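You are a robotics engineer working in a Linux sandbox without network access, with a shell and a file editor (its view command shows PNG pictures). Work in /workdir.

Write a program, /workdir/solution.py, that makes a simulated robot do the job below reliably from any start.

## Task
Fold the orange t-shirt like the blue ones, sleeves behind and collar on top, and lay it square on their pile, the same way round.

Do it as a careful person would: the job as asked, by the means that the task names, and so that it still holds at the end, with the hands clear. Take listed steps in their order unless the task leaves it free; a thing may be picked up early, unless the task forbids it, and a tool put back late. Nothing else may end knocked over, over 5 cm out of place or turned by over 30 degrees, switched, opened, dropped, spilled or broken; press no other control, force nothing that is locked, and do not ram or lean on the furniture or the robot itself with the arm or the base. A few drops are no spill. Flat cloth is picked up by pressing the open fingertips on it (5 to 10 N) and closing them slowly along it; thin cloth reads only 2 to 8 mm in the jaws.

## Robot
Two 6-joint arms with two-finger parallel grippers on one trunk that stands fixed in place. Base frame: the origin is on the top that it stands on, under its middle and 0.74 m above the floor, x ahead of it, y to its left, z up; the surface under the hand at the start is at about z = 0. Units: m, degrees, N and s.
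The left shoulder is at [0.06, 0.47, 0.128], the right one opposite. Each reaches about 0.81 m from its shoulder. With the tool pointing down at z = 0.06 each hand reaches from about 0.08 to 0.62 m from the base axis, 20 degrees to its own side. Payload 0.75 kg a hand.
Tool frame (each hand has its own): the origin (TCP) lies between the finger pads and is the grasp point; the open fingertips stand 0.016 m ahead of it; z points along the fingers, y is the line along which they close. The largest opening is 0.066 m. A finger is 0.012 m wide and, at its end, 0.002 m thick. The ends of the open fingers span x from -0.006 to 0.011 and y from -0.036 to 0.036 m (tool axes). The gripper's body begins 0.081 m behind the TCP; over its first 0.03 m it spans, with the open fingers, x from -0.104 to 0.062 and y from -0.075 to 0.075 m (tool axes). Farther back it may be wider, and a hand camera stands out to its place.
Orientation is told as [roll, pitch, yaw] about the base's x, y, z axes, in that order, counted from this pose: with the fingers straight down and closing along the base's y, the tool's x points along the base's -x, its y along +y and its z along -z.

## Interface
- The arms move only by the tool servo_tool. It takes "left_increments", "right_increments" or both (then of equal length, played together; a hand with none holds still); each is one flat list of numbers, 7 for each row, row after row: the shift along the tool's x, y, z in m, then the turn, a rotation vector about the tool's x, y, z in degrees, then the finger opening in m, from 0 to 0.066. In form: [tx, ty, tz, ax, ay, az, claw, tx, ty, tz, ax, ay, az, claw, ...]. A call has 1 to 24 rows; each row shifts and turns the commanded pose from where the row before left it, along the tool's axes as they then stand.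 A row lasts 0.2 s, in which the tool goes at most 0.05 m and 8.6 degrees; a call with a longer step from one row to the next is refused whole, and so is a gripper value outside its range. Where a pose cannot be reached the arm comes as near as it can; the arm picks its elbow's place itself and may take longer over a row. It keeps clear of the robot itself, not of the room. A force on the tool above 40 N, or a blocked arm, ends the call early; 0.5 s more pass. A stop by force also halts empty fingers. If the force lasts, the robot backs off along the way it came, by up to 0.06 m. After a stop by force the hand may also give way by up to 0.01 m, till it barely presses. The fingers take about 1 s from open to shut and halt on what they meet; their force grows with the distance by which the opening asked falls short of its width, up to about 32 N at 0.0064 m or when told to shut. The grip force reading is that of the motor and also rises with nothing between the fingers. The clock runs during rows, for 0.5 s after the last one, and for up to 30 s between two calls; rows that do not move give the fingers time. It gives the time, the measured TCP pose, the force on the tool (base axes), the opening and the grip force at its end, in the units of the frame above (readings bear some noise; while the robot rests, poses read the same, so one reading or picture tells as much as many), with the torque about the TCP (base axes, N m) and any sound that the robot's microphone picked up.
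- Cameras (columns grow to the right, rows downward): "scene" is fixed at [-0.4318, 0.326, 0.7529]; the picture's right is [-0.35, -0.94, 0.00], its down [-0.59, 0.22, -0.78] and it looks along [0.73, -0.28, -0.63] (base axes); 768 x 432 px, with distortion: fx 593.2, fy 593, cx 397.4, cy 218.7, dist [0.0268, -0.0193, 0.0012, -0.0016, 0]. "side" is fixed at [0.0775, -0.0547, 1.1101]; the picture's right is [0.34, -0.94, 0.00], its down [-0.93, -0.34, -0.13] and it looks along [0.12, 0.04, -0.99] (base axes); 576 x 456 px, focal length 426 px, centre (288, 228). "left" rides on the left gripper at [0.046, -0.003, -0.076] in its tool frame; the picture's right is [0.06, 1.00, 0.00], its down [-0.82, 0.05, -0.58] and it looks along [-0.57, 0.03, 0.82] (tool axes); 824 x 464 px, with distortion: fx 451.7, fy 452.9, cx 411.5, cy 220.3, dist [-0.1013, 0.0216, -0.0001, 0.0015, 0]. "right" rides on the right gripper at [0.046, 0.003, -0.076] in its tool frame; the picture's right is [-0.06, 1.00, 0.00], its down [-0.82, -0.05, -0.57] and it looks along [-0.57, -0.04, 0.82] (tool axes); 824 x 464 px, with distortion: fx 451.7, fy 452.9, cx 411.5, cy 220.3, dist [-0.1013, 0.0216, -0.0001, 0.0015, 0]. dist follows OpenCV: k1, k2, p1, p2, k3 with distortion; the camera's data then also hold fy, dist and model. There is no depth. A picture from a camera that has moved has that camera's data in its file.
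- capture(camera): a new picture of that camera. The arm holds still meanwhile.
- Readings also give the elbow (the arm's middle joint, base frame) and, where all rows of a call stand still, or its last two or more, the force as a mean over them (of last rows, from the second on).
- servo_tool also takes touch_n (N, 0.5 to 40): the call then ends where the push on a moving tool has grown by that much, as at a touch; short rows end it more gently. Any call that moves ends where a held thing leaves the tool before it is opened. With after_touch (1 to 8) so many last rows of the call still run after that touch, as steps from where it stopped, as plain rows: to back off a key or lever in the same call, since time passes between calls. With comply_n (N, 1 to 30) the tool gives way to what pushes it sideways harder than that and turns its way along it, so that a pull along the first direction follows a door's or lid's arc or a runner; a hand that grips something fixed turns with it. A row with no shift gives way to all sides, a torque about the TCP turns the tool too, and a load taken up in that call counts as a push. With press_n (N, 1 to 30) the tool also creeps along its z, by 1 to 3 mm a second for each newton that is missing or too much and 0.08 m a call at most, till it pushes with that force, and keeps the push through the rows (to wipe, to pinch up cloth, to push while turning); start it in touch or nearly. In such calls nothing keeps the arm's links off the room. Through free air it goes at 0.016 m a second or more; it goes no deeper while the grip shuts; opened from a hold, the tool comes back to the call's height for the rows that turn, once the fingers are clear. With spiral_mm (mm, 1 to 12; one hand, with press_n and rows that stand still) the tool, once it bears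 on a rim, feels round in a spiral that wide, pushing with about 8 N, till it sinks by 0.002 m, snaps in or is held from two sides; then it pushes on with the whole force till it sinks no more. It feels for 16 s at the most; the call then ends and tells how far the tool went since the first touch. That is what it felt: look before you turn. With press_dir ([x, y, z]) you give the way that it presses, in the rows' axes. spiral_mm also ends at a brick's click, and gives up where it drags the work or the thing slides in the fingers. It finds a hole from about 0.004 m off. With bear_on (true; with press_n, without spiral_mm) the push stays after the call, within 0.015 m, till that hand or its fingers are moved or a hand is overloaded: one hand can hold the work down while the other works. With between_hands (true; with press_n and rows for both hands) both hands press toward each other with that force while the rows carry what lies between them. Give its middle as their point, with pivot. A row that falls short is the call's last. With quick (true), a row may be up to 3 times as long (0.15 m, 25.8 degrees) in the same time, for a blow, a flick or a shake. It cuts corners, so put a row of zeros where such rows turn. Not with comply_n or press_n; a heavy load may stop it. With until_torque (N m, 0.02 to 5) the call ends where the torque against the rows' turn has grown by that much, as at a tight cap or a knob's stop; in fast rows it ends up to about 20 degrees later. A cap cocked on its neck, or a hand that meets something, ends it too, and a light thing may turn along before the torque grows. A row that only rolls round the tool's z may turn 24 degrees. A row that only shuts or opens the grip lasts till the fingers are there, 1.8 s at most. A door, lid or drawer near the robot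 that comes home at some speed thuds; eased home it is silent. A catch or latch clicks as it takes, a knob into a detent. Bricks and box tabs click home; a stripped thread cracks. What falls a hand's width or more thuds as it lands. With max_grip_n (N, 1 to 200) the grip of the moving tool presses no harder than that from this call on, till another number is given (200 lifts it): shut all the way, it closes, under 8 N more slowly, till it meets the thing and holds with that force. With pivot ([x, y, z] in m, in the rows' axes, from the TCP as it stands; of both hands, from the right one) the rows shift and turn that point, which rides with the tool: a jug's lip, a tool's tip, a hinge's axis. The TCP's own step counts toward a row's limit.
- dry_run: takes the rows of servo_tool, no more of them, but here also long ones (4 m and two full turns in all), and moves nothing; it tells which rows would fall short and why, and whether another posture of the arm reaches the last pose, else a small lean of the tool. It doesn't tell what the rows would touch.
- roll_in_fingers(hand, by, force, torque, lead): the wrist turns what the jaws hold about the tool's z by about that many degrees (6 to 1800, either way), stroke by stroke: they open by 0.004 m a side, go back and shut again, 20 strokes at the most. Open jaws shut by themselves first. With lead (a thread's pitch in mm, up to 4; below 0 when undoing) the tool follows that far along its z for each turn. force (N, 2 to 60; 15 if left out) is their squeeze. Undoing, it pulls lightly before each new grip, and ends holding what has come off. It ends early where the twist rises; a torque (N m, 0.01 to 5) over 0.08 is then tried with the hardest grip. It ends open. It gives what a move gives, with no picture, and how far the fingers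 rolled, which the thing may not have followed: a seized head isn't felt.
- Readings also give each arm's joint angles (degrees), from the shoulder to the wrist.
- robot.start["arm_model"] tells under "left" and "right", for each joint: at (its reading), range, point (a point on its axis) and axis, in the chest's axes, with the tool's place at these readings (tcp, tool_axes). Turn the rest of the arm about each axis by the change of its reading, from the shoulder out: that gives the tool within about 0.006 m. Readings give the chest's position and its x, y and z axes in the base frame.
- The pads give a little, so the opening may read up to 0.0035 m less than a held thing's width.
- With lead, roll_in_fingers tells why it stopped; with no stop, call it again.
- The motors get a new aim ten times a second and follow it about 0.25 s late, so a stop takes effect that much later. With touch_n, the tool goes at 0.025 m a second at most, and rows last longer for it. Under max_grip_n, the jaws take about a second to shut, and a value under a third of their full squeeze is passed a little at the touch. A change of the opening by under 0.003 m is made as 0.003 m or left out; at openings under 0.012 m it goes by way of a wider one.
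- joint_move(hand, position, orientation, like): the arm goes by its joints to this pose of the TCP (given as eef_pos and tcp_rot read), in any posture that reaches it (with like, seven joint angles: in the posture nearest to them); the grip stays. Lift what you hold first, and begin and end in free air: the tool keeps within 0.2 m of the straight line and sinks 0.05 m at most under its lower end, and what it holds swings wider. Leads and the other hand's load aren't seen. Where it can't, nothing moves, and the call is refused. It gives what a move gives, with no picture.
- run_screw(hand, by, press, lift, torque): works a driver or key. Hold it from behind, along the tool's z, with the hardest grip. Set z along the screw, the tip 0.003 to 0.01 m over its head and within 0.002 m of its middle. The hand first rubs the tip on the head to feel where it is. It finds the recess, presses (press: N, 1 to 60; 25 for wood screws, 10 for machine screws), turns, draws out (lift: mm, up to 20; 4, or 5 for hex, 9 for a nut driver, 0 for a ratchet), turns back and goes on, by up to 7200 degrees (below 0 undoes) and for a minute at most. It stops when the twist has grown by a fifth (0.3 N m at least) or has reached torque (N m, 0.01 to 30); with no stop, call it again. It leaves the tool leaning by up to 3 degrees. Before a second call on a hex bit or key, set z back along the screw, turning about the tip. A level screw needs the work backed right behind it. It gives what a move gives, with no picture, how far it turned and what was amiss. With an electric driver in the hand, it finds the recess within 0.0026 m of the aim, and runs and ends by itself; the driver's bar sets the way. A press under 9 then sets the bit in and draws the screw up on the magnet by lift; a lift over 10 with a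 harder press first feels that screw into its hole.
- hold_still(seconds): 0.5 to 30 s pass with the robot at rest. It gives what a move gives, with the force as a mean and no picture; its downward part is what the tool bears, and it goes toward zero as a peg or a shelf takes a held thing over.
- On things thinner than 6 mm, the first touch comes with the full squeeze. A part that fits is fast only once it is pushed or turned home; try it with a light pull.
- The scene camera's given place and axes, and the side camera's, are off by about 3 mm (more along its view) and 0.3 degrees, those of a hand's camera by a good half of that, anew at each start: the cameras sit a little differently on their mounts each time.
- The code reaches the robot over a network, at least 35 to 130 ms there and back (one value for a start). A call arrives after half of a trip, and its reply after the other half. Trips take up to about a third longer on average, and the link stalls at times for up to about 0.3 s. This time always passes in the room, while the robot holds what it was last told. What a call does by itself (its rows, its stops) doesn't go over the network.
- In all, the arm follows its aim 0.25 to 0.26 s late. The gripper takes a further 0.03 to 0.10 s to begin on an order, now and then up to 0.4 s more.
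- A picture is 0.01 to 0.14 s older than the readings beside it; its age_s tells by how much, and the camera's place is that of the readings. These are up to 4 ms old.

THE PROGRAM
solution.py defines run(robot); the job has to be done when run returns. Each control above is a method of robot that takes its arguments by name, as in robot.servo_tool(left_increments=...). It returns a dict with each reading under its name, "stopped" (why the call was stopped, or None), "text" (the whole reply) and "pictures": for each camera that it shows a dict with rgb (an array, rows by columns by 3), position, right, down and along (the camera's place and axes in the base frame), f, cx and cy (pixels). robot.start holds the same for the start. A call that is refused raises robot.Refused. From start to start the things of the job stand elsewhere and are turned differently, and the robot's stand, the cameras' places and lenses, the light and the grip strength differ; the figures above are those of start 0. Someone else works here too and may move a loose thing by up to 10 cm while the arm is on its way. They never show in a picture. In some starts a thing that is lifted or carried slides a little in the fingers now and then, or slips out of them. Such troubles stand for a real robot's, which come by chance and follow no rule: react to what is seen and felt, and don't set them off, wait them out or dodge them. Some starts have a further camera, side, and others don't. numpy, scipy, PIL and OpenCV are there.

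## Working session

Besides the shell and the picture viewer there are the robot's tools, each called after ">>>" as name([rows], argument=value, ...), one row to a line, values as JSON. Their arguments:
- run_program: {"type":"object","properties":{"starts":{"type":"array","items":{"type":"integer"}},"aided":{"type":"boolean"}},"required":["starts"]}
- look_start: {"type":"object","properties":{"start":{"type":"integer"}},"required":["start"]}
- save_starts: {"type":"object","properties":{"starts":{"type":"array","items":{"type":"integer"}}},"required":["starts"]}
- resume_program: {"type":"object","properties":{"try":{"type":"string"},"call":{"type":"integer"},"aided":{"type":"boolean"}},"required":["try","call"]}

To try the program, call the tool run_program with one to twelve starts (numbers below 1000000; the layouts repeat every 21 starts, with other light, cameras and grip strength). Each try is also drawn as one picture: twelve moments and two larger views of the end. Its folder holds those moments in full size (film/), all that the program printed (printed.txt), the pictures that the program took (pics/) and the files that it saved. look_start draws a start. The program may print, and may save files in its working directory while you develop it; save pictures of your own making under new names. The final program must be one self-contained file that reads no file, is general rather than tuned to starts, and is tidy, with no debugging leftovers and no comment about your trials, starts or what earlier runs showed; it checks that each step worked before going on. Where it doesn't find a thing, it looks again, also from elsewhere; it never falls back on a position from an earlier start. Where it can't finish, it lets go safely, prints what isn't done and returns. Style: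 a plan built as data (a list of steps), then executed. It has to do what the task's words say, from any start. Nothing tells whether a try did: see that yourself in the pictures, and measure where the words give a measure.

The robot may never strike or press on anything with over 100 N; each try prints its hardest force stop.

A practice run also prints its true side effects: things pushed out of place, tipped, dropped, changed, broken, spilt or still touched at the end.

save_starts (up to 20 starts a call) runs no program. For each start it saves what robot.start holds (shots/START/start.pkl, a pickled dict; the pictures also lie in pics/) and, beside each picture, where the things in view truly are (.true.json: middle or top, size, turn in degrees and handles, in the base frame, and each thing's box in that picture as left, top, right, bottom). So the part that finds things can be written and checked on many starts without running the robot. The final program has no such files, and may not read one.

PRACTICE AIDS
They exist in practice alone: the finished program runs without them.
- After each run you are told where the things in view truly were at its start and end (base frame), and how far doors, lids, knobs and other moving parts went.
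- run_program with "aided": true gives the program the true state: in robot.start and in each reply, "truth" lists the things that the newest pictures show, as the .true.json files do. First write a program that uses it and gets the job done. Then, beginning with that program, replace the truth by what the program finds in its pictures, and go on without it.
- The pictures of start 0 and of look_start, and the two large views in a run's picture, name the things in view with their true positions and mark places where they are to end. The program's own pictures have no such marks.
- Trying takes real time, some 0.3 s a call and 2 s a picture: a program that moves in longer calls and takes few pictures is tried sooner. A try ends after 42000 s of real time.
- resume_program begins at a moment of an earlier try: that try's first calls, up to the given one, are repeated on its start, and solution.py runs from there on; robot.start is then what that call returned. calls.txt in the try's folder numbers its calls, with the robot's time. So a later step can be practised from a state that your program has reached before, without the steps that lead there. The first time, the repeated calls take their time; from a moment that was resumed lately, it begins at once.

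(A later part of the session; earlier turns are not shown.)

```bash
cd /workdir; cat dev/logwrap.py dev/lib2.py dev/lib4.py dev/lib5.py
```

```text
import pickle as _pickle, time as _time, os as _os
_LOG=open('log.txt','w'); _T0=_time.time()
START_NO=int(_os.getcwd().split('start')[-1].split('_')[0]) if 'start' in _os.getcwd() else 0
def log(*a): print(*a,file=_LOG,flush=True)
class Logged:
    """development only: records each call and reply"""
    STD=('time:','left_','right_','chest','left joints','right joints','stops so far')
    def __init__(s,r): s._r=r; s.start=r.start; s.Refused=r.Refused; s._n=0; s._f=open('log.pkl','wb'); s.truth=None; s.t=0; s._w('start',{},r.start)
    def _w(s,name,kw,rep):
        d={k:v for k,v in rep.items() if k!='pictures'}
        if rep.get('pictures'):
            import cv2
            d['pictures']={c:{k:(v if k!='rgb' else cv2.imencode('.png',v)[1]) for k,v in p.items()} for c,p in rep['pictures'].items()}
        for o in rep.get('truth') or []:
            if 'orange' in o['name']: s.truth=o
            if 'blue' in o['name'] and o['centre'][2]>.02: s.pile=o
        s.t=rep.get('time',s.t)
        _pickle.dump((s._n,name,kw,d),s._f); s._f.flush()
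    def mark(s,tag,**kw):
        _pickle.dump((s._n,'mark',tag,dict(kw,truth_now=s.truth)),s._f); s._f.flush()
        o=s.truth
        log('#%d t=%.1f real=%.0f'%(s._n,s.t,_time.time()-_T0),tag,('hem %s slv %s neck %s open %s'%(o['own_corners'][:2],o['own_corners'][2:],o['neck'],o['lies_open'])) if o else '')
    def __getattr__(s,name):
        f=getattr(s._r,name)
        def g(**kw):
            try: rep=f(**kw)
            except s.Refused as e:
                log('  #%d %s REFUSED %s'%(s._n+1,name,e)); raise
            s._n+=1; s._w(name,kw,rep)
            ex=[l for l in rep['text'].split('\n') if not l.startswith(s.STD)]
            if ex and name!='capture': log('  !! #%d %s: %s'%(s._n,name,' | '.join(ex)))
            return rep
        return g
import numpy as np, cv2
from scipy.spatial.transform import Rotation as Rot
from scipy import ndimage as ndi
np.set_printoptions(precision=3,suppress=True,linewidth=200)
cv2.setNumThreads(1)
R0=np.diag([-1.,1,-1])
SH={'left':np.array([.06,.47,.128]),'right':np.array([.06,-.47,.128])}
UP,FORE,HAND=np.hypot(.3,.0596),.3,.2
def rpy2R(r): return Rot.from_euler('xyz',r,degrees=True).as_matrix()@R0
def azim(h,v): v=np.asarray(v); return np.arctan2(v[...,1]-SH[h][1],v[...,0]-SH[h][0])
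def axes(h,v):
    v=np.asarray(v,float)
    return (Rot.from_rotvec(azim(h,v)[...,None]*[0,0,1.])*Rot.from_euler('YXZ',v[...,3:6]*[-1,1,1],degrees=True)).as_matrix()@R0
def angles(h,p,R):
    a=(Rot.from_euler('z',-azim(h,p))*Rot.from_matrix(R@R0)).as_euler('YXZ',degrees=True)
    return np.array([-a[0],a[1],a[2]])
def least_tilt(h,P,reach=.59):
    P=np.atleast_2d(P); t=np.radians(np.arange(-20,121,.5))
    r=np.hypot(*(P[:,:2]-SH[h][:2]).T)[:,None]-HAND*np.sin(t); z=P[:,2:3]-SH[h][2]+HAND*np.cos(t)
    d=np.hypot(r,z); fore=np.arctan2(z,r)-np.arccos(np.clip((FORE**2+d*d-UP**2)/(2*FORE*d),-1,1))
    bad=np.maximum((d-reach)*500,np.degrees(fore-t)+90-120)
    return np.degrees(t[np.argmin(np.maximum(bad,0)+t*1e-3,1)])
def V(p,t=0,s=0,o=0,l=0): return np.array([*p,t,l,s,o],float)
def unit(v): v=np.asarray(v,float); return v/(np.linalg.norm(v)+1e-12)
def project(pic,P):
    d=np.asarray(P,float)-pic['position']
    z=d@pic['along']; z=np.where(z>1e-3,z,np.nan); x=d@pic['right']/z; y=d@pic['down']/z
    if 'dist' in pic:
        k1,k2,p1,p2,k3=pic['dist']; r=x*x+y*y; g=np.where(r<2,1+k1*r+k2*r*r+k3*r**3,np.nan)
        x,y=x*g+2*p1*x*y+p2*(r+2*x*x),y*g+p1*(r+2*y*y)+2*p2*x*y
    return np.stack([x*pic['f']+pic['cx'],y*pic.get('fy',pic['f'])+pic['cy']],-1)
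RES=.002; XM,YM=.66,.6; NX,NY=380,560
GX,GY=np.meshgrid(XM-RES*np.arange(NX),YM-RES*np.arange(NY),indexing='ij')
def cell(p): p=np.asarray(p); return np.stack([(YM-p[...,1])/RES,(XM-p[...,0])/RES],-1)
def place(c): c=np.asarray(c,float); return np.stack([XM-c[...,1]*RES,YM-c[...,0]*RES],-1)
def rectify(pic,z=0):
    uv=np.nan_to_num(project(pic,np.stack([GX,GY,GX*0+z],-1)),nan=-9).astype(np.float32)
    return cv2.remap(pic['rgb'],uv[...,0],uv[...,1],cv2.INTER_LINEAR)
def orange(rgb):
    f=rgb.astype(np.float32); m=((f[...,0]-f[...,1])/(f.sum(-1)+30)>.17)
    lab,n=ndi.label(m)
    return ndi.binary_fill_holes(lab==1+np.argmax(ndi.sum(m,lab,range(1,n+1)))) if n else m
def outline(m): return place(max(cv2.findContours(m.astype(np.uint8),cv2.RETR_EXTERNAL,cv2.CHAIN_APPROX_NONE)[0],key=len)[:,0])
def inward(m,p,d=.018,r=.035):
    w=m&(np.hypot(GX-p[0],GY-p[1])<r)
    if not w.any(): return np.array(p[:2]),np.array([1.,0])
    u=unit([GX[w].mean()-p[0],GY[w].mean()-p[1]]); return np.array(p[:2])+u*d,u
PARK={'left':V([.25,.62,.3],20,0,.066),'right':V([.27,-.55,.3],20,0,.066)}
class Bot:
    def __init__(s,robot):
        s.r=robot; s.last=robot.start; s.cmd={h:s.pose(h) for h in SH}
    def pose(s,h):
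        p=np.array(s.last[h+'_eef_pos'])
        return np.r_[p,angles(h,p,rpy2R(s.last[h+'_tcp_rot'])),min(.066,s.last[h+'_opening'])]
    def show(s,tag='',hands=SH):
        L=s.last
        for h in hands:
            v=s.pose(h)
            log('    %s t=%.1f'%(tag,L['time']),h,v[:3],np.round(v[3:6]),'err mm',np.round((v-s.cmd[h])[:3]*1000,1),'F',L[h+'_wrist_force'],'op',L[h+'_opening'],L[h+'_gripper_force'])
    def play(s,tracks,**kw):
        n=max(len(t) for t in tracks.values()); T={h:np.array([s.cmd[h]]+list(t)+[t[-1]]*(n-len(t))) for h,t in tracks.items()}; rows={}
        for h,t in T.items():
            R=Rot.from_matrix(axes(h,t))
            rows[h]=np.c_[R[:-1].inv().apply(np.diff(t[:,:3],axis=0)),(R[:-1].inv()*R[1:]).as_rotvec(degrees=True),np.clip(t[1:,6],0,.066)]
            s.cmd[h]=t[-1]
        parts=np.ceil(np.max([np.maximum(np.linalg.norm(r[:,:3],axis=1)/.0499,np.linalg.norm(r[:,3:6],axis=1)/8.59) for r in rows.values()],0)).clip(1).astype(int)
        for h,r in rows.items():
            rows[h]=np.array([np.r_[Rot.from_rotvec(-w[3:6]*j/k,degrees=True).apply(w[:3]/k),w[3:6]/k,w[6]] for w,k in zip(r,parts) for j in range(k)])
        for k in range(0,parts.sum(),24):
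            s.last=s.r.servo_tool(**{h+'_increments':rows[h][k:k+24].ravel().tolist() for h in rows},**kw)
            if s.last['stopped'] or 'out of reach' in s.last['text']:
                for h in rows: s.cmd[h]=np.r_[s.pose(h)[:6],s.cmd[h][6]]
                return False
        return True
    def track(s,ways,speed=.048,turn=8.3):
        P={h:np.array([s.cmd[h]]+[np.array(w,float) for w in ws]) for h,ws in ways.items()}
        m=max(len(p) for p in P.values())-1; u=np.linspace(0,m,m*30+1)
        D={h:np.stack([np.interp(u,np.arange(len(p)),p[:,i]) for i in range(7)],1) for h,p in P.items()}
        cost=np.zeros(len(u)-1)
        for h,d in D.items():
            d[1:,3]=np.maximum(d[:,3],least_tilt(h,d))[1:]
            R=Rot.from_matrix(axes(h,d))
            cost=np.max([cost,np.linalg.norm(np.diff(d[:,:3],axis=0),axis=1)/speed,np.degrees((R[:-1].inv()*R[1:]).magnitude())/turn,np.abs(np.diff(d[:,6]))/.022],0)
        c=np.r_[0,np.cumsum(cost+1e-9)]
        if c[-1]>2: w=np.ones(int(np.ceil(c[-1]+1.0))); w[0]=w[-1]=.5
        else: w=np.ones(max(1,int(np.ceil(c[-1]))))
        at=np.cumsum(w)/w.sum()*c[-1]
        return {h:np.stack([np.interp(at,c,d[:,i]) for i in range(7)],1) for h,d in D.items()}
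    def move(s,ways,speed=.048,turn=8.3,wait=0,**kw):
        t=s.track(ways,speed,turn)
        return s.play({h:list(v)+[v[-1]]*wait for h,v in t.items()},**kw)
    def cap(s,c): return s.r.capture(camera=c)['pictures'][c]
    def attitude(s,h,p,along=None):
        """tilt, lean, spin with level fingertips whose gap runs along `along`"""
        need=max(0,least_tilt(h,np.array([p[0],p[1],.035]),.585)[0]); az=azim(h,p)
        d=0 if along is None else (np.arctan2(along[1],along[0])-az+np.pi/2)%np.pi-np.pi/2
        if need>0:
            lim=np.arccos(min(1,np.sin(np.radians(need))/np.sin(np.radians(50))))*.8; d=np.clip(d,-lim,lim)
        t=np.arcsin(min(.82,np.sin(np.radians(need))/max(np.cos(d),1e-3)))
        return angles(h,p,Rot.from_euler('ZY',[az+d,-t]).as_matrix()@R0)
    def pinch(s,goals,w=.04,force=11,look=True):
        near={}
        for h,(p,along) in goals.items():
            g=np.r_[p[:2],0,s.attitude(h,p,along),w]; g[:3]+=-axes(h,g)[:,2]*.016+[0,0,.012]; near[h]=g
        s.move({h:[np.r_[g[:2],max(.13,min(.2,s.cmd[h][2])),g[3:]],g+[0,0,.05,0,0,0,0]] for h,g in near.items()})
        for h in near:
            if look: s.cap(h)
            near[h][:2]-=.7*(s.pose(h)-s.cmd[h])[:2]
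        s.move({h:[g-[0,0,.008,0,0,0,0]] for h,g in near.items()},speed=.02)
        for k in range(5):
            s.show('press',near); step={}
            for h in near:
                F=s.last[h+'_wrist_force'][2]; r=np.hypot(*(s.cmd[h]-np.r_[SH[h],0,0,0,0])[:2])
                if F<force-2.5: step[h]=[s.cmd[h]-[0,0,np.clip((force-F)*r*r/280+.001,.003,.014),0,0,0,0]]
            if not step: break
            s.play(step)
        s.play({h:[np.r_[s.cmd[h][:6],0]] for h in near}); s.show('shut',near)
        s.move({h:[s.cmd[h]+[0,0,.06,0,0,0,0]] for h in near},speed=.03); s.show('lifted',near)
        return all(s.last[h+'_opening']>.0005 for h in near)
    def release(s,hands,w=.035):
        s.play({h:[np.r_[s.cmd[h][:6],w]] for h in hands})
        s.move({h:[s.cmd[h]+np.r_[-axes(h,s.cmd[h])[:,2]*.05+[0,0,.04],0,0,0,0],s.cmd[h]+np.r_[-axes(h,s.cmd[h])[:,2]*.08+[0,0,.12],0,0,0,0],PARK[h]] for h in hands})
def look(b,tag):
    pic=b.cap('side'); b.cap('scene'); b.r.mark(tag); b.mask=orange(rectify(pic,.004)); return b.mask
class Frame:
    def __init__(s,o,u):
        s.o=np.array(o[:2],float); s.u=unit(u) if np.ndim(u) else np.array([np.cos(np.radians(u)),np.sin(np.radians(u))]); s.v=np.array([-s.u[1],s.u[0]]); s.ang=np.degrees(np.arctan2(s.u[1],s.u[0]))
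    def __call__(s,a,b): return s.o+a*s.u+b*s.v
    def inv(s,P): P=np.asarray(P)-s.o; return np.stack([P@s.u,P@s.v],-1)
def pts(m): return np.c_[GX[m],GY[m]]
def fit(m,u=(1.,0)):
    P=pts(m); F=Frame(P.mean(0),u)
    for k in range(3):
        q=F.inv(P); e=q[:,0].max(); A=np.arange(e-.2,e-.06,.01)
        E=np.array([[q[abs(q[:,0]-a)<.003,1].min(),q[abs(q[:,0]-a)<.003,1].max()] for a in A])
        c=np.polyfit(A,E.mean(1),1); F=Frame(F(0,c[1]),F.u+c[0]*F.v)
    q=F.inv(P); mid=abs(q[:,1])<.08; F=Frame(F(q[mid,0].min(),0),F.u)
    log('fit',F.o,F.u,'width %.3f len %.3f'%(np.median(E[:,1]-E[:,0]),np.ptp(q[mid,0])))
    return F,F.inv(P)
def span(q,a=None,b=None):
    r=q[abs(q[:,0]-a)<.003,1] if b is None else q[abs(q[:,1]-b)<.003,0]
    return np.array([r.min(),r.max()]) if len(r) else np.array([np.nan,np.nan])
def wrap(a): return (a+180)%360-180
def park(b,hands=SH): b.move({h:[PARK[h]] for h in hands})
def tip(h,v): return v[:3]+axes(h,v)@[.0025,0,.016]
def offset(pic,mask,p,z):
    n,k=45,22; d=np.arange(-n,n+1)*.001; X,Y=np.meshgrid(p[0]+d,p[1]+d,indexing='ij')
    uv=np.nan_to_num(project(pic,np.stack([X,Y,X*0+z],-1)),nan=-9).astype(np.float32)
    f=cv2.remap(pic['rgb'],uv[...,0],uv[...,1],cv2.INTER_LINEAR).astype(np.float32); t=f.sum(-1)
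    on=(f[...,0]-f[...,1])/(t+30)>.17; off=~on&(t>170); s=(on*1.-off).astype(np.float32)*np.exp(-((X-p[0])**2+(Y-p[1])**2)/.04**2).astype(np.float32)
    d=np.arange(-n-k,n+k+1)*.001; X,Y=np.meshgrid(p[0]+d,p[1]+d,indexing='ij'); c=cell(np.stack([X,Y],-1)).astype(np.float32)
    ref=cv2.remap(mask.astype(np.float32),c[...,0],c[...,1],cv2.INTER_LINEAR)*2-1
    sc=cv2.matchTemplate(ref,s,cv2.TM_CCORR); d=np.arange(-k,k+1.); sc-=.5*(d[:,None]**2+d[None]**2)
    i=np.unravel_index(np.argmax(sc),sc.shape); e=-(np.array(i)-k)*.001
    log('    offset',e*1000,'agree %.2f'%(sc.max()/(np.abs(s).sum()+1))); return e
def pinch(s,goals,force=10,z=0.):
    """goals: hand -> (point, ridge direction or None, opening, least tilt)"""
    near={}; aim={}
    for h,(p,ridge,w,t) in goals.items():
        g=np.r_[p[:2],0,s.attitude(h,p,ridge),w]
        if ridge is None: g[3]=max(g[3],t)
        elif t:
            y=np.degrees(np.arctan2(ridge[1],ridge[0])); R=axes(h,g); now=np.degrees(np.arcsin(R[:2,2]@ridge))
            if t<0 or now<t: g[3:6]=angles(h,p,Rot.from_euler('ZY',[y,-t],degrees=True).as_matrix()@R0)
        g[:3]+=np.r_[p[:2],z+.03]-tip(h,g); near[h]=g; aim[h]=np.array(p[:2])
    s.move({h:[np.r_[g[:2],max(.1,min(.18,s.cmd[h][2])),g[3:]],g] for h,g in near.items()})
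    for h in near: aim[h]=aim[h]+offset(s.cap(h),s.mask,aim[h],z+.004)
    for k in range(3):
        e={h:aim[h]-tip(h,s.pose(h))[:2] for h in near}; log('    aim',{h:v*1000 for h,v in e.items()})
        if max(np.linalg.norm(v) for v in e.values())<.0025: break
        s.play({h:[s.cmd[h]+np.r_[e[h],-.005,0,0,0,0]] for h in near})
    s.move({h:[s.cmd[h]-[0,0,tip(h,s.pose(h))[2]-z+.003,0,0,0,0]] for h in near},speed=.015)
    for k in range(5):
        step={}
        for h in near:
            F=s.last[h+'_wrist_force'][2]; r=np.hypot(*(s.cmd[h][:2]-SH[h][:2]))
            if F<force-2.5: step[h]=[s.cmd[h]-[0,0,np.clip((force-F)*r*r/280+.001,.003,.012),0,0,0,0]]
        if not step: break
        s.play(step)
    log('    landed',{h:(aim[h]-tip(h,s.pose(h))[:2])*1000 for h in near},k)
    for h in near: s.cap(h)
    s.play({h:[np.r_[s.cmd[h][:6],0]] for h in near},max_grip_n=30); s.show('shut',near)
    s.floor={h:s.pose(h)[2] for h in near}
    s.play({h:[np.r_[s.cmd[h][:2],s.floor[h]+.02,s.cmd[h][3:]]] for h in near}); s.show('lifted',near)
    return all(s.last[h+'_opening']>.0005 for h in near)
def letgo(b,hands,w=.025):
    b.play({h:[np.r_[b.cmd[h][:6],w]] for h in hands})
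    b.move({h:[b.cmd[h]+np.r_[-axes(h,b.cmd[h])[:,2]*.04+[0,0,.06],0,0,0,0]] for h in hands},speed=.03)
class Pair:
    def __init__(s,b):
        s.b=b; d=(b.pose('left')-b.pose('right'))[:2]; s.D=np.linalg.norm(d); s.ang=np.degrees(np.arctan2(d[1],d[0]))-90; s.extra=0
        s.yaw={h:b.cmd[h][5]+np.degrees(azim(h,b.cmd[h]))-s.ang for h in SH}
        s.F=Frame((b.pose('left')+b.pose('right'))[:2]/2,s.ang)
    def at(s,F,a,z,tilt=(0,0)):
        out={}
        for h,sg,t in zip(SH,(1,-1),tilt):
            p=F(a,sg*(s.D+s.extra)/2); out[h]=V([*p,z],t,wrap(s.yaw[h]+F.ang-np.degrees(azim(h,p))))
        return out
    def go(s,ways,**kw): return s.b.move({h:[w[h] for w in ways] for h in SH},**kw)
    def gap(s): return np.linalg.norm((s.b.pose('left')-s.b.pose('right'))[:3])
def turned(h,g,p,z,rot=None):
    R=axes(h,g) if rot is None else Rot.from_rotvec(rot,degrees=True).as_matrix()@axes(h,g)
    q=np.r_[p,z]; v=np.r_[q,angles(h,q,R),g[6]]; v[5]=g[5]+wrap(v[5]-g[5]); v[:3]+=q-tip(h,v); return v
def flip(b,F,sg,jobs):
    """jobs: hand -> (a, b, end b, apex height, end height, end roll, ridge, opening)"""
    ok=pinch(b,{h:(F(j[0],sg*j[1]),j[6],j[7],0) for h,j in jobs.items()}); ways={}
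    for h,(a,b0,b1,top,end,roll,_,_) in jobs.items():
        g=b.cmd[h]; p=tip(h,g)[:2]; d=sg*(b1-b0)*F.v; ax=np.r_[F.u,0]*sg
        ways[h]=[turned(h,g,p+d*t,z,ax*roll*r) for t,z,r in ((.35,top*.85+.01,0),(.55,top+.005,.3),(.8,(top+end)/2+.005,.7),(1,end,1))]
    b.move(ways,speed=.025); b.show('flipped',jobs); b.cap('scene'); b.r.mark('hang flip'); letgo(b,list(jobs),.02); park(b,list(jobs))
def sleeve_point(m,F,sg):
    q=F.inv(pts(m)); s=q[(q[:,0]<.2)]; e=(s[:,1]*sg).max(); s=s[s[:,1]*sg>e-.04]; return s[:,0].mean(),(s[:,1]*sg).mean()
def hem_point(m,F,sg,inset=.017):
    q=F.inv(pts(m)); e=span(q,b=sg*.11)[1]; return e-.02,(span(q,a=e-.025)*sg).max()-inset
def sides(b,m,W=.09,loss=.035):
    F,q=fit(m)
    def hem(m,sg): a,bb=hem_point(m,F,sg); log('hem',a,bb); return (a,bb,.058,.055,.018,35,F.u,.028)
    def slv(m,sg): a,bb=sleeve_point(m,F,sg); log('sleeve',a,bb); return (a,bb,2*W-bb+loss,bb-W-.01,.02,0,None,.034)
    flip(b,F,-1,{'left':hem(m,-1),'right':slv(m,-1)}); m=look(b,'right side')
    flip(b,F,1,{'left':hem(m,1)}); m=look(b,'left hem')
    flip(b,F,1,{'left':slv(m,1)}); m=look(b,'strip')
    q=F.inv(pts(m)); log('strip',np.array([span(q,a=a) for a in np.arange(.04,.4,.04)]).T)
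    return F,m
def half(b,F,m,Lf=.222):
    q=F.inv(pts(m)); e=np.mean([span(q,b=x)[1] for x in(-.05,0,.05)]); c=span(q,a=e-.025).mean(); S=.063
    pinch(b,{'left':(F(span(q,b=c+S)[1]-.022,c+S),None,.034,20),'right':(F(span(q,b=c-S)[1]-.022,c-S),None,.034,35)})
    P=Pair(b); P.extra=.012; a0=e-.022; a1=2*Lf-a0+.02; R=a0-Lf; c=span(q,a=.06).mean(); G=Frame(F(0,c),F.u)
    P.go([P.at(G,a0-.45*R,.55*R+.03,(20,35)),P.at(G,Lf-.02,R+.01,(20,35)),P.at(G,a1+.04,.085,(15,40)),P.at(G,a1,.042,(10,45))],speed=.03); b.show('folded')
    letgo(b,SH); park(b); m=look(b,'package'); return m
def carry(b,F,m):
    q=F.inv(pts(m)); c=np.mean([span(q,a=a).mean() for a in(.06,.1,.15)]); F=Frame(F(span(q,b=c+.055)[0]/2+span(q,b=c-.055)[0]/2,c),F.u); q=F.inv(pts(m)); L=span(q,b=0)[1]; S=.066; a=.04
    log('package',L,np.array([span(q,a=a) for a in np.arange(.03,.22,.03)]).T)
    pinch(b,{'left':(F(a,S),None,.044,10),'right':(F(a,-S),None,.044,45)},force=12)
    P=Pair(b); P.extra=.012; h=L-a
    T=b.r.pile; T=Frame(T['centre'],T['yaw']+90)
    P.go([P.at(P.F,.07,.11,(15,40)),P.at(P.F,.14,h+.10,(25,35))],speed=.03,wait=1); b.show('hang'); b.cap('scene'); b.r.mark('hang package')
    t=(45,10); P.go([P.at(T,-.108,h+.10,t)],speed=.03,wait=2); b.cap('scene'); b.r.mark('hang over')
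    P.go([P.at(T,-.108,h+.042+.005,t),P.at(T,-.108+h*.7,.042+h*.3+.03,t),P.at(T,-.115+h,.042+.032,t)],speed=.025); b.show('end'); b.cap('scene'); b.r.mark('hang end')
    letgo(b,SH); park(b); return look(b,'done')
class Hold:
    """both hands on one line of the cloth; poses are given for the fingertips"""
    def __init__(s,b,F,extra=.015):
        s.b=b; s.extra=extra; T={h:tip(h,b.pose(h))[:2] for h in SH}; s.F=Frame((T['left']+T['right'])/2,F.u)
        s.rel={h:s.F.inv(T[h]) for h in SH}; s.R={h:axes(h,b.cmd[h]) for h in SH}; s.spin={h:b.cmd[h][5] for h in SH}; s.fix={h:np.zeros(3) for h in SH}
        s.D=np.linalg.norm(T['left']-T['right'])
    def spot(s,G,h): return G(*(s.rel[h]*(1+s.extra/s.D)))
    def at(s,G,z,axis=None,roll=(0,0)):
        out={}
        for h,r in zip(SH,roll):
            R=Rot.from_euler('z',G.ang-s.F.ang,degrees=True).as_matrix()@s.R[h]
            if r: R=Rot.from_rotvec(np.r_[axis,0]*r,degrees=True).as_matrix()@R
            q=np.r_[s.spot(G,h),z]+s.fix[h]; v=np.r_[q,angles(h,q,R),0]; v[5]=s.spin[h]+wrap(v[5]-s.spin[h])
            for k in range(4):
                v[:3]+=q-tip(h,v); v[3]=max(v[3],least_tilt(h,v[:3],.597)[0])
            d=v[:3]-axes(h,v)[:,2]*HAND-SH[h]; over=np.linalg.norm(d)-.6
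            if over>0: v[:2]-=unit(d[:2])*over; log('    short',h,round(over,3))
            out[h]=v
        return out
    def go(s,ways,**kw): return s.b.move({h:[w[h] for w in ways] for h in SH},**kw)
    def trim(s):
        for h in SH: s.fix[h]=tip(h,s.b.cmd[h])-tip(h,s.b.pose(h))
        log('    trim',s.fix)
def shift(F,a=0,b=0): return Frame(F(a,b),F.u)
def snap(b,tag): b.show(tag); b.cap('scene'); b.r.mark('hang '+tag)
def hem_frame(m,u):
    """origin in the middle of the straight end that lies against u"""
    P=pts(m); F=Frame(P.mean(0),u)
    for k in range(3):
        q=F.inv(P); B=np.arange(-.09,.091,.01); c=np.polyfit(B,[span(q,b=x)[0] for x in B],1); F=Frame(F(c[1],0),F.u-c[0]*F.v)
        q=F.inv(P); F=shift(F,0,np.median([span(q,a=a).mean() for a in np.arange(.02,.06,.01)]))
    q=F.inv(P); log('frame',F.o,F.ang,'width',np.array([span(q,a=a) for a in np.arange(.03,.25,.04)]).T,'len',np.array([span(q,b=x)[1] for x in(-.09,-.055,0,.055,.09)]))
    return F,q
def halve(b,m,u,G,low=.195):
    F,q=hem_frame(m,u); e=span(q,a=low)
    pinch(b,{'left':(F(low,e[1]-.018),F.v,.034,0),'right':(F(low,e[0]+.018),F.v,.034,0)})
    H=Hold(b,F,.02)
    H.go([H.at(H.F,.12),H.at(shift(G,.215),.25)],wait=1); snap(b,'half')
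    H.go([H.at(shift(G,.21),.195),H.at(shift(G,.07),.06,G.v,(-20,-20)),H.at(shift(G,.016),.016,G.v,(-40,-40))],speed=.035); snap(b,'half laid')
    letgo(b,SH,.02); park(b); return look(b,'half')
def zlay(b,H,T,W,tipl,top=.042,turn=-.06,end=.075,tag=''):
    """T: frame of the held line's middle on the pile's middle line"""
    s=W+tipl-.018; edge=W+.15-.018; b0=-.036+(s-edge)
    H.go([H.at(shift(T,0,b0),top+s+.03)],wait=2); H.trim(); snap(b,'over'+tag)
    H.go([H.at(shift(T,0,b0-.005),top+s),H.at(shift(T,0,-.048),top+edge)],speed=.025); snap(b,'edge'+tag)
    H.go([H.at(shift(T,0,turn),top+edge-.05)],speed=.02); snap(b,'turn'+tag)
    H.go([H.at(shift(T,0,turn+.03),top+edge-.1),H.at(shift(T,0,end-.03),top+.06,T.u,(-35,-5)),H.at(shift(T,0,end),top+.022,T.u,(-50,-10))],speed=.025); snap(b,'laid'+tag)
    letgo(b,SH,.02); park(b); return look(b,'done'+tag)
def strip_frame(m,u):
    P=pts(m); F=Frame(P.mean(0),u)
    for k in range(2):
        q=F.inv(P); lo,hi=q[:,0].min(),q[:,0].max(); A=np.linspace(lo+.035,hi-.04,15); E=np.array([span(q,a=a) for a in A])
        c=np.polyfit(A,E.mean(1),1); F=Frame(F(0,c[1]),F.u+c[0]*F.v)
    q=F.inv(P); F=shift(F,np.median([span(q,b=x)[0] for x in(-.05,-.025,0,.025,.05)])); q=F.inv(P); L=q[:,0].max()
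    log('strip',F.o,F.ang,'L %.3f'%L,E.T); return F,q,L
```

```bash
cd /workdir; cat dev/e29.py dev/e30.py; cat dev/fake.py dev/film.py dev/sheet.py dev/util.py
```

```text
def camera_over(h,p,z,yaw=0):
    """pose whose hand camera looks straight down on p"""
    t=35; R=Rot.from_euler('ZY',[yaw+180,-t],degrees=True).as_matrix()@R0
    q=np.r_[p,z]-R@[.046,0,-.076]; return np.r_[q,angles(h,q,R),.066]
def close(b,P,tag):
    p=P(-.0,0); h='right'; az=azim(h,p); q=np.r_[p-.0*np.array([np.cos(az),np.sin(az)]),.26]
    b.move({h:[V(np.r_[q[:2]+.09*np.array([np.cos(az),np.sin(az)]),q[2]],0,0,.066)]}); b.cap(h); b.r.mark('close '+tag); park(b,[h])
def half(robot,b,m):
    F,q=hem_frame(m,(1,0)); low=.172; e=span(q,a=low); G=Frame((.228,.088),45)
    pinch(b,{'left':(F(low,e[1]-.018),F.v,.034,0),'right':(F(low,e[0]+.018),F.v,.034,0)})
    H=Hold(b,F,.02)
    H.go([H.at(H.F,.12),H.at(shift(G,.255),.26)],wait=1)
    H.go([H.at(shift(G,.25),.215),H.at(shift(G,.06),.06,G.v,(-15,-20)),H.at(shift(G,.005),.016,G.v,(-25,-40))],speed=.035)
    letgo(b,SH,.02); park(b); return look(b,'half')
def side(robot,b,m,path,W=.095):
    F,q=hem_frame(m,45); L=np.mean([span(q,b=x)[1] for x in(-.055,.055)]); a0,a1=.022,L-.052; log('L',L)
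    pinch(b,{'left':(F(a1,W),F.u,.04,-12),'right':(F(a0,W),F.u,.04,22)})
    H=Hold(b,F,.018); P=Frame(robot.pile['centre'],robot.pile['yaw']+90); T=shift(P,(a0+a1)/2-L/2); top=.042; edge=W+.15-.018
    def at(far,near,z,roll=(0,0),a=0): return H.at(Frame(T(a,(far+near)/2),T.ang+np.degrees(np.arcsin((far-near)/(a1-a0)))),top+z,T.u,roll)
    H.go([H.at(shift(H.F,0,-.06),.2),at(.14,.14,edge+.09)],wait=1); H.trim()
    for k,ways in enumerate(path(at,edge)): H.go(ways,speed=.025); snap(b,'z%d'%k)
    letgo(b,SH,.025); park(b); look(b,'done'); close(b,P,'done'); return P
def pat(b,P):
    h='right'; p=P(-.085,-.06); g=np.r_[p,.15,b.attitude(h,p,P.u),0]
    b.move({h:[g]}); b.move({h:[np.r_[p,.066,g[3:]]]},speed=.02,wait=1); b.show('pat',[h]); b.move({h:[g]}); park(b,[h]); look(b,'done pat'); close(b,P,'pat')
PATHS=[lambda at,e:[[at(.06,.06,e+.03),at(-.03,-.03,e-.005),at(-.065,-.075,e-.04)],[at(-.065,-.075,e-.08),at(-.03,-.03,e-.12)],[at(.06,.06,.06,(-35,-5)),at(.092,.092,.022,(-45,-10))]],
       lambda at,e:[[at(.06,.06,e+.03),at(-.02,-.04,e-.005,a=-.015),at(-.06,-.12,e-.06,a=-.015)],[at(-.055,-.1,e-.09,a=-.015),at(-.02,-.02,e-.11,a=-.01)],[at(.06,.06,.07,(-35,-5)),at(.092,.092,.022,(-45,-10))]],
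       lambda at,e:[[at(.06,.06,e+.03),at(-.02,-.02,e-.005),at(-.045,-.06,e-.05)],[at(-.045,-.06,e-.13),at(-.01,-.01,.06,(-15,0))],[at(.05,.05,.035,(-35,-5)),at(.092,.092,.022,(-45,-10))]]]
def run(robot):
    robot=Logged(robot); robot.pile={'centre':[.232,-.139,.03],'yaw':-62.}; b=Bot(robot); b.cmd={h:PARK[h].copy() for h in SH}
    m=look(b,'begin')
    if robot.start['time']<150: m=half(robot,b,m)
    P=side(robot,b,m,PATHS[(RUN+1)%3]); pat(b,P)
def view_from(b,h,p,dist,t,spin=180):
    az=azim(h,p); R=Rot.from_euler('ZYZ',[np.degrees(az),-t,spin],degrees=True).as_matrix()@R0
    q=np.array(p)-R@([.046,0,-.076]+dist*unit([-.57,0,.82])); v=np.r_[q,angles(h,q,R),.066]; return v
def close(b,P,tag):
    h='right'; v=view_from(b,h,np.r_[P(0,0),.05],.3,5,0); b.move({h:[v]}); b.cap(h); b.r.mark('close '+tag); park(b,[h])
def side(robot,b,m,path,W=.095,a0=.025,w=.048):
    F,q=hem_frame(m,45); L=np.mean([span(q,b=x)[1] for x in(-.055,.055)]); a1=L-.052; log('L',L)
    pinch(b,{'left':(F(a1,W),F.u,.04,-12),'right':(F(a0,W),F.u,w,22)})
    H=Hold(b,F,.018); P=Frame(robot.pile['centre'],robot.pile['yaw']+90); T=shift(P,(a0+a1)/2-L/2); top=.042; edge=W+.15-.018
    def at(far,near,z,roll=(0,0),a=0,dz=0):
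        G=Frame(T(a,(far+near)/2),T.ang+np.degrees(np.arcsin((far-near)/(a1-a0))))
        return {'left':H.at(G,top+z+dz/2,T.u,roll)['left'],'right':H.at(G,top+z-dz/2,T.u,roll)['right']}
    H.go([H.at(shift(H.F,0,-.06),.2),at(.14,.14,edge+.09)],wait=1); H.trim()
    for k,ways in enumerate(path(at,edge)): H.go(ways,speed=.025); snap(b,'z%d'%k)
    letgo(b,SH,.025); park(b); look(b,'done'); close(b,P,'done'); return P
END=lambda at:[at(.06,.06,.065,(-35,-5)),at(.092,.092,.022,(-45,-10))]
PATHS={30:lambda at,e:[[at(.04,.04,e+.04),at(-.04,-.06,e,a=-.015),at(-.065,-.13,e-.05,a=-.015)],[at(-.06,-.11,e-.08,a=-.015),at(-.02,-.02,e-.11,a=-.01)],END(at)],
       31:lambda at,e:[[at(.04,.04,e+.05),at(-.05,-.05,e+.005),at(-.06,-.07,e-.05)],[at(-.06,-.07,e-.13),at(-.02,-.02,.06,(-15,0))],[at(.05,.05,.035,(-35,-5)),at(.092,.092,.022,(-45,-10))]],
       32:lambda at,e:[[at(.04,.04,e+.02),at(-.08,-.08,e-.03),at(-.17,-.17,e-.09)],[at(-.12,-.12,e-.065),at(-.04,-.04,e-.08)],END(at)]}
PATHS[33]=lambda at,e:[[at(.04,.04,e+.05,a=.03),at(-.05,-.05,e+.005,a=.03),at(-.06,-.07,e-.05,a=.03)],[at(-.06,-.07,e-.13,a=.025),at(-.02,-.02,.06,(-15,0),a=.015)],[at(.05,.05,.035,(-35,-5)),at(.092,.092,.022,(-45,-10))]]
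PATHS[34]=lambda at,e:[[at(.04,.04,e+.05,dz=.03),at(-.05,-.05,e+.005,dz=.03),at(-.06,-.07,e-.05,dz=.03)],[at(-.06,-.07,e-.13,dz=.02),at(-.02,-.02,.06,(-15,0))],[at(.05,.05,.035,(-35,-5)),at(.092,.092,.022,(-45,-10))]]
PATHS[35]=lambda at,e:[[at(.04,.04,e+.02,a=.03),at(-.08,-.08,e-.03,a=.03),at(-.165,-.165,e-.09,a=.03)],[at(-.115,-.115,e-.07,a=.025),at(-.04,-.04,e-.1,a=.015)],END(at)]
def run(robot):
    robot=Logged(robot); robot.pile={'centre':[.232,-.139,.03],'yaw':-62.}; b=Bot(robot); b.cmd={h:PARK[h].copy() for h in SH}
    m=look(b,'begin')
    side(robot,b,m,PATHS.get(RUN,PATHS[30]))
"""dry check of solution.py: a kinematic stand-in that replays still pictures"""
import sys,os; sys.path.insert(0,'/workdir/dev')
from util import *
from scipy.spatial.transform import Rotation as Rot
R0=np.diag([-1.,1,-1])
class Fake:
    class Refused(Exception): pass
    def __init__(s,run,n):
        L=load(run); s.pics={}; s.rep={}
        for k,name,kw,d in L:
            if k>n: break
            if name!='mark': s.pics.update(d.get('pictures') or {}); s.rep.update(d)
        s.start=dict(s.rep,pictures=s.pics); s.P={h:(np.array(s.rep[h+'_eef_pos']),Rot.from_euler('xyz',s.rep[h+'_tcp_rot'],degrees=True).as_matrix()@R0) for h in('left','right')}
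    def capture(s,camera): return dict(s.rep,pictures={camera:s.pics[camera]},text='')
    def dry_run(s,**kw): return {'text':'every row is in reach','stopped':None}
    def servo_tool(s,**kw):
        r=dict(s.rep,text='',stopped=None,pictures={})
        for h in s.P:
            if h+'_increments' not in kw: continue
            p,R=s.P[h]; rows=np.reshape(kw[h+'_increments'],(-1,7)); k=3 if kw.get('quick') else 1
            assert np.isfinite(rows).all() and np.linalg.norm(rows[:,:3],axis=1).max()<=.05*k and np.linalg.norm(rows[:,3:6],axis=1).max()<=8.6*k,rows
            for w in rows: p=p+R@w[:3]; R=R@Rot.from_rotvec(w[3:6],degrees=True).as_matrix()
            s.P[h]=p,R; r[h+'_eef_pos']=list(p); r[h+'_tcp_rot']=list(Rot.from_matrix(R@R0).as_euler('xyz',degrees=True)); r[h+'_opening']=max(.003,w[6]); r[h+'_wrist_force']=[0,0,12. if p[2]<.03 else 0]; r[h+'_gripper_force']=30
        r['time']=s.rep['time']+.5+.2*len(rows); s.rep=r; return r
if __name__=='__main__':
    D="/tmp/%s_start0"%(sys.argv[3] if len(sys.argv)>3 else "999"); os.makedirs(D,exist_ok=True); f=Fake('/workdir/'+sys.argv[1],int(sys.argv[2])); os.chdir(D); sys.path.insert(0,'/workdir'); import solution; solution.run(f)
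"""film.py out.png cols run... : close views of each mark"""
import sys; sys.path.insert(0,'/workdir/dev')
from util import *
def om(rgb): f=rgb.astype(float); return (f[...,0]-f[...,1])/(f.sum(-1)+30)>.17
S=360
def near(rgb,w):
    ys,xs=np.nonzero(om(rgb))
    if not len(xs): return cv2.resize(rgb[...,::-1],(S,S))
    cx,cy=int(np.median(xs)),int(np.median(ys)); y0=min(max(cy-w,0),rgb.shape[0]-2*w); x0=min(max(cx-w,0),rgb.shape[1]-2*w)
    return cv2.resize(rgb[y0:y0+2*w,x0:x0+2*w,::-1],(S,S),interpolation=cv2.INTER_CUBIC)
def film(run,skip=('begin','strip')):
    last={}; out=[]
    for n,name,kw,d in load(run):
        if name!='mark': last.update(d.get('pictures') or {}); continue
        if kw in skip: continue
        if kw.startswith('close'): out.append((kw,near(last['right']['rgb'],232))); continue
        if kw.startswith('hang'): out.append((kw,near(last['scene']['rgb'],140))); continue
        t=d.get('truth_now'); c=t['centre']; h=.17 if kw.startswith(('done','package')) else .29; res=2*h/S
        im=cv2.resize(ortho(last['side'],c[2],res,(c[0]-h,c[0]+h),(c[1]-h,c[1]+h)),(S,S))
        for p,col in zip(t['own_corners']+[t['neck']],[(255,0,0),(255,0,0),(0,200,0),(0,200,0),(255,0,255)]): cv2.circle(im,(int((c[1]+h-p[1])/res),int((c[0]+h-p[0])/res)),3,col,-1)
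        if kw.startswith('done'):
            pl=[o for o in d.get('pile',[])] or [(.232,-.139,28)]
            x,y,an=pl[0]; u=np.array([np.cos(np.radians(an)),np.sin(np.radians(an))]); v=np.array([-u[1],u[0]]); k=np.linspace(.16,-.16,S)
            P=np.array([x,y])+k[:,None,None]*u+k[None,:,None]*v; uv=project(last['side'],np.dstack([P,P[...,0]*0+.055])).astype(np.float32)
            rgb=cv2.remap(last['side']['rgb'],uv[...,0],uv[...,1],cv2.INTER_CUBIC); m=om(rgb); im=rgb[...,::-1].copy(); px=lambda t:int(round((.16-t)/.32*(S-1)))
            cv2.rectangle(im,(px(.0945),px(.1145)),(px(-.0945),px(-.1145)),(0,255,255),1)
            for p,col in zip(t['own_corners']+[t['neck']],[(255,0,0),(255,0,0),(0,200,0),(0,200,0),(255,0,255)]): q=np.array(p[:2])-[x,y]; cv2.circle(im,(px(q@v),px(q@u)),3,col,-1)
            ex=lambda r:(k[r].max(),k[r].min()) if r.any() else (np.nan,np.nan)
            print(run,kw,'top',t.get('top_z'),'open',t['lies_open'],'\n  b',np.array([ex(m[px(a)]) for a in(.08,.04,0,-.04,-.08)]).T.round(3).tolist(),'\n  a',np.array([ex(m[:,px(a)]) for a in(.07,.035,0,-.035,-.07)]).T.round(3).tolist())
        out.append((kw,im))
        if kw.startswith(('done','package','strip')): out.append((kw,near(last['scene']['rgb'],95 if kw[0]!='s' else 140)))
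    return out
if __name__=='__main__':
    r=sum([film(x) for x in sys.argv[3:]],[]); mont([x[1] for x in r],int(sys.argv[2]),sys.argv[1],1,[x[0] for x in r])
import sys,glob; sys.path.insert(0,'/workdir/dev')
from util import *
XR,YR=(-.05,.65),(-.25,.5)
def px(p,res): return (int(round((YR[1]-p[1])/res)),int(round((XR[1]-p[0])/res)))
def marks(run,cam='side',res=.002):
    L=load(run); last={}; out=[]
    for n,name,kw,d in L:
        if name=='mark':
            if kw.startswith('hang'): continue
            im=ortho(last[cam],.004,res,XR,YR); t=d.get('truth_now')
            if t:
                for p,c in zip(t['own_corners']+[t['neck']],[(255,0,0),(255,0,0),(0,200,0),(0,200,0),(255,0,255)]): cv2.circle(im,px(p,res),3,c,-1)
            out.append((run.split('start')[-1]+' '+kw,im))
        else: last.update(d.get('pictures') or {})
    return out
if __name__=='__main__':
    runs=sorted(glob.glob('runs/%s_start*'%sys.argv[1]),key=lambda r:int(r.split('start')[-1].split('_')[0]))
    a,b=int(sys.argv[2]),int(sys.argv[3]); rows=[marks(r) for r in runs[a:b]]; n=max(map(len,rows))
    ims=[];lab=[]
    for r in rows:
        r=r+[('',r[0][1]*0)]*(n-len(r)); ims+=[x[1] for x in r]; lab+=[x[0] for x in r]
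    mont(ims,n,sys.argv[4],float(sys.argv[5]) if len(sys.argv)>5 else 1,lab)
import pickle,cv2,numpy as np,json,sys
sys.path.insert(0,'/workdir/dev')
from mont import mont
np.set_printoptions(precision=3,suppress=True,linewidth=200)
def load(run):
    out=[]
    with open(run+'/log.pkl','rb') as f:
        while True:
            try: n,name,kw,d=pickle.load(f)
            except EOFError: break
            if isinstance(d,dict):
                for c,p in (d.get('pictures') or {}).items():
                    p['rgb']=cv2.imdecode(p['rgb'],1)
            out.append((n,name,kw,d))
    return out
def project(pic,P):
    d=np.asarray(P,float)-pic['position']
    z=d@pic['along']; z=np.where(z>1e-3,z,np.nan); x=d@pic['right']/z; y=d@pic['down']/z
    if 'dist' in pic:
        k1,k2,p1,p2,k3=pic['dist']; r=x*x+y*y; g=1+k1*r+k2*r*r+k3*r**3
        g=np.where(r<2,g,np.nan)
        x,y=x*g+2*p1*x*y+p2*(r+2*x*x),y*g+p1*(r+2*y*y)+2*p2*x*y
    return np.stack([x*pic['f']+pic['cx'],y*pic.get('fy',pic['f'])+pic['cy']],-1)
def ortho(pic,z=0,res=.002,x=(-.2,.7),y=(-.65,.85)):
    X,Y=np.meshgrid(np.arange(x[1],x[0],-res),np.arange(y[1],y[0],-res),indexing='ij')
    uv=np.nan_to_num(project(pic,np.stack([X,Y,X*0+z],-1)),nan=-9).astype(np.float32)
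    im=cv2.remap(pic['rgb'],uv[...,0],uv[...,1],cv2.INTER_LINEAR)[...,::-1].copy()
    return im
def grid(im,res=.002,x=(-.2,.7),y=(-.65,.85)):
    for a in np.arange(-.2,.9,.1):
        for b in np.arange(-.7,.9,.1):
            cv2.drawMarker(im,(int(round((y[1]-b)/res)),int(round((x[1]-a)/res))),(0,255,255) if abs(a)>1e-6 or abs(b)>1e-6 else (0,0,255),0,5,1)
    return im
```

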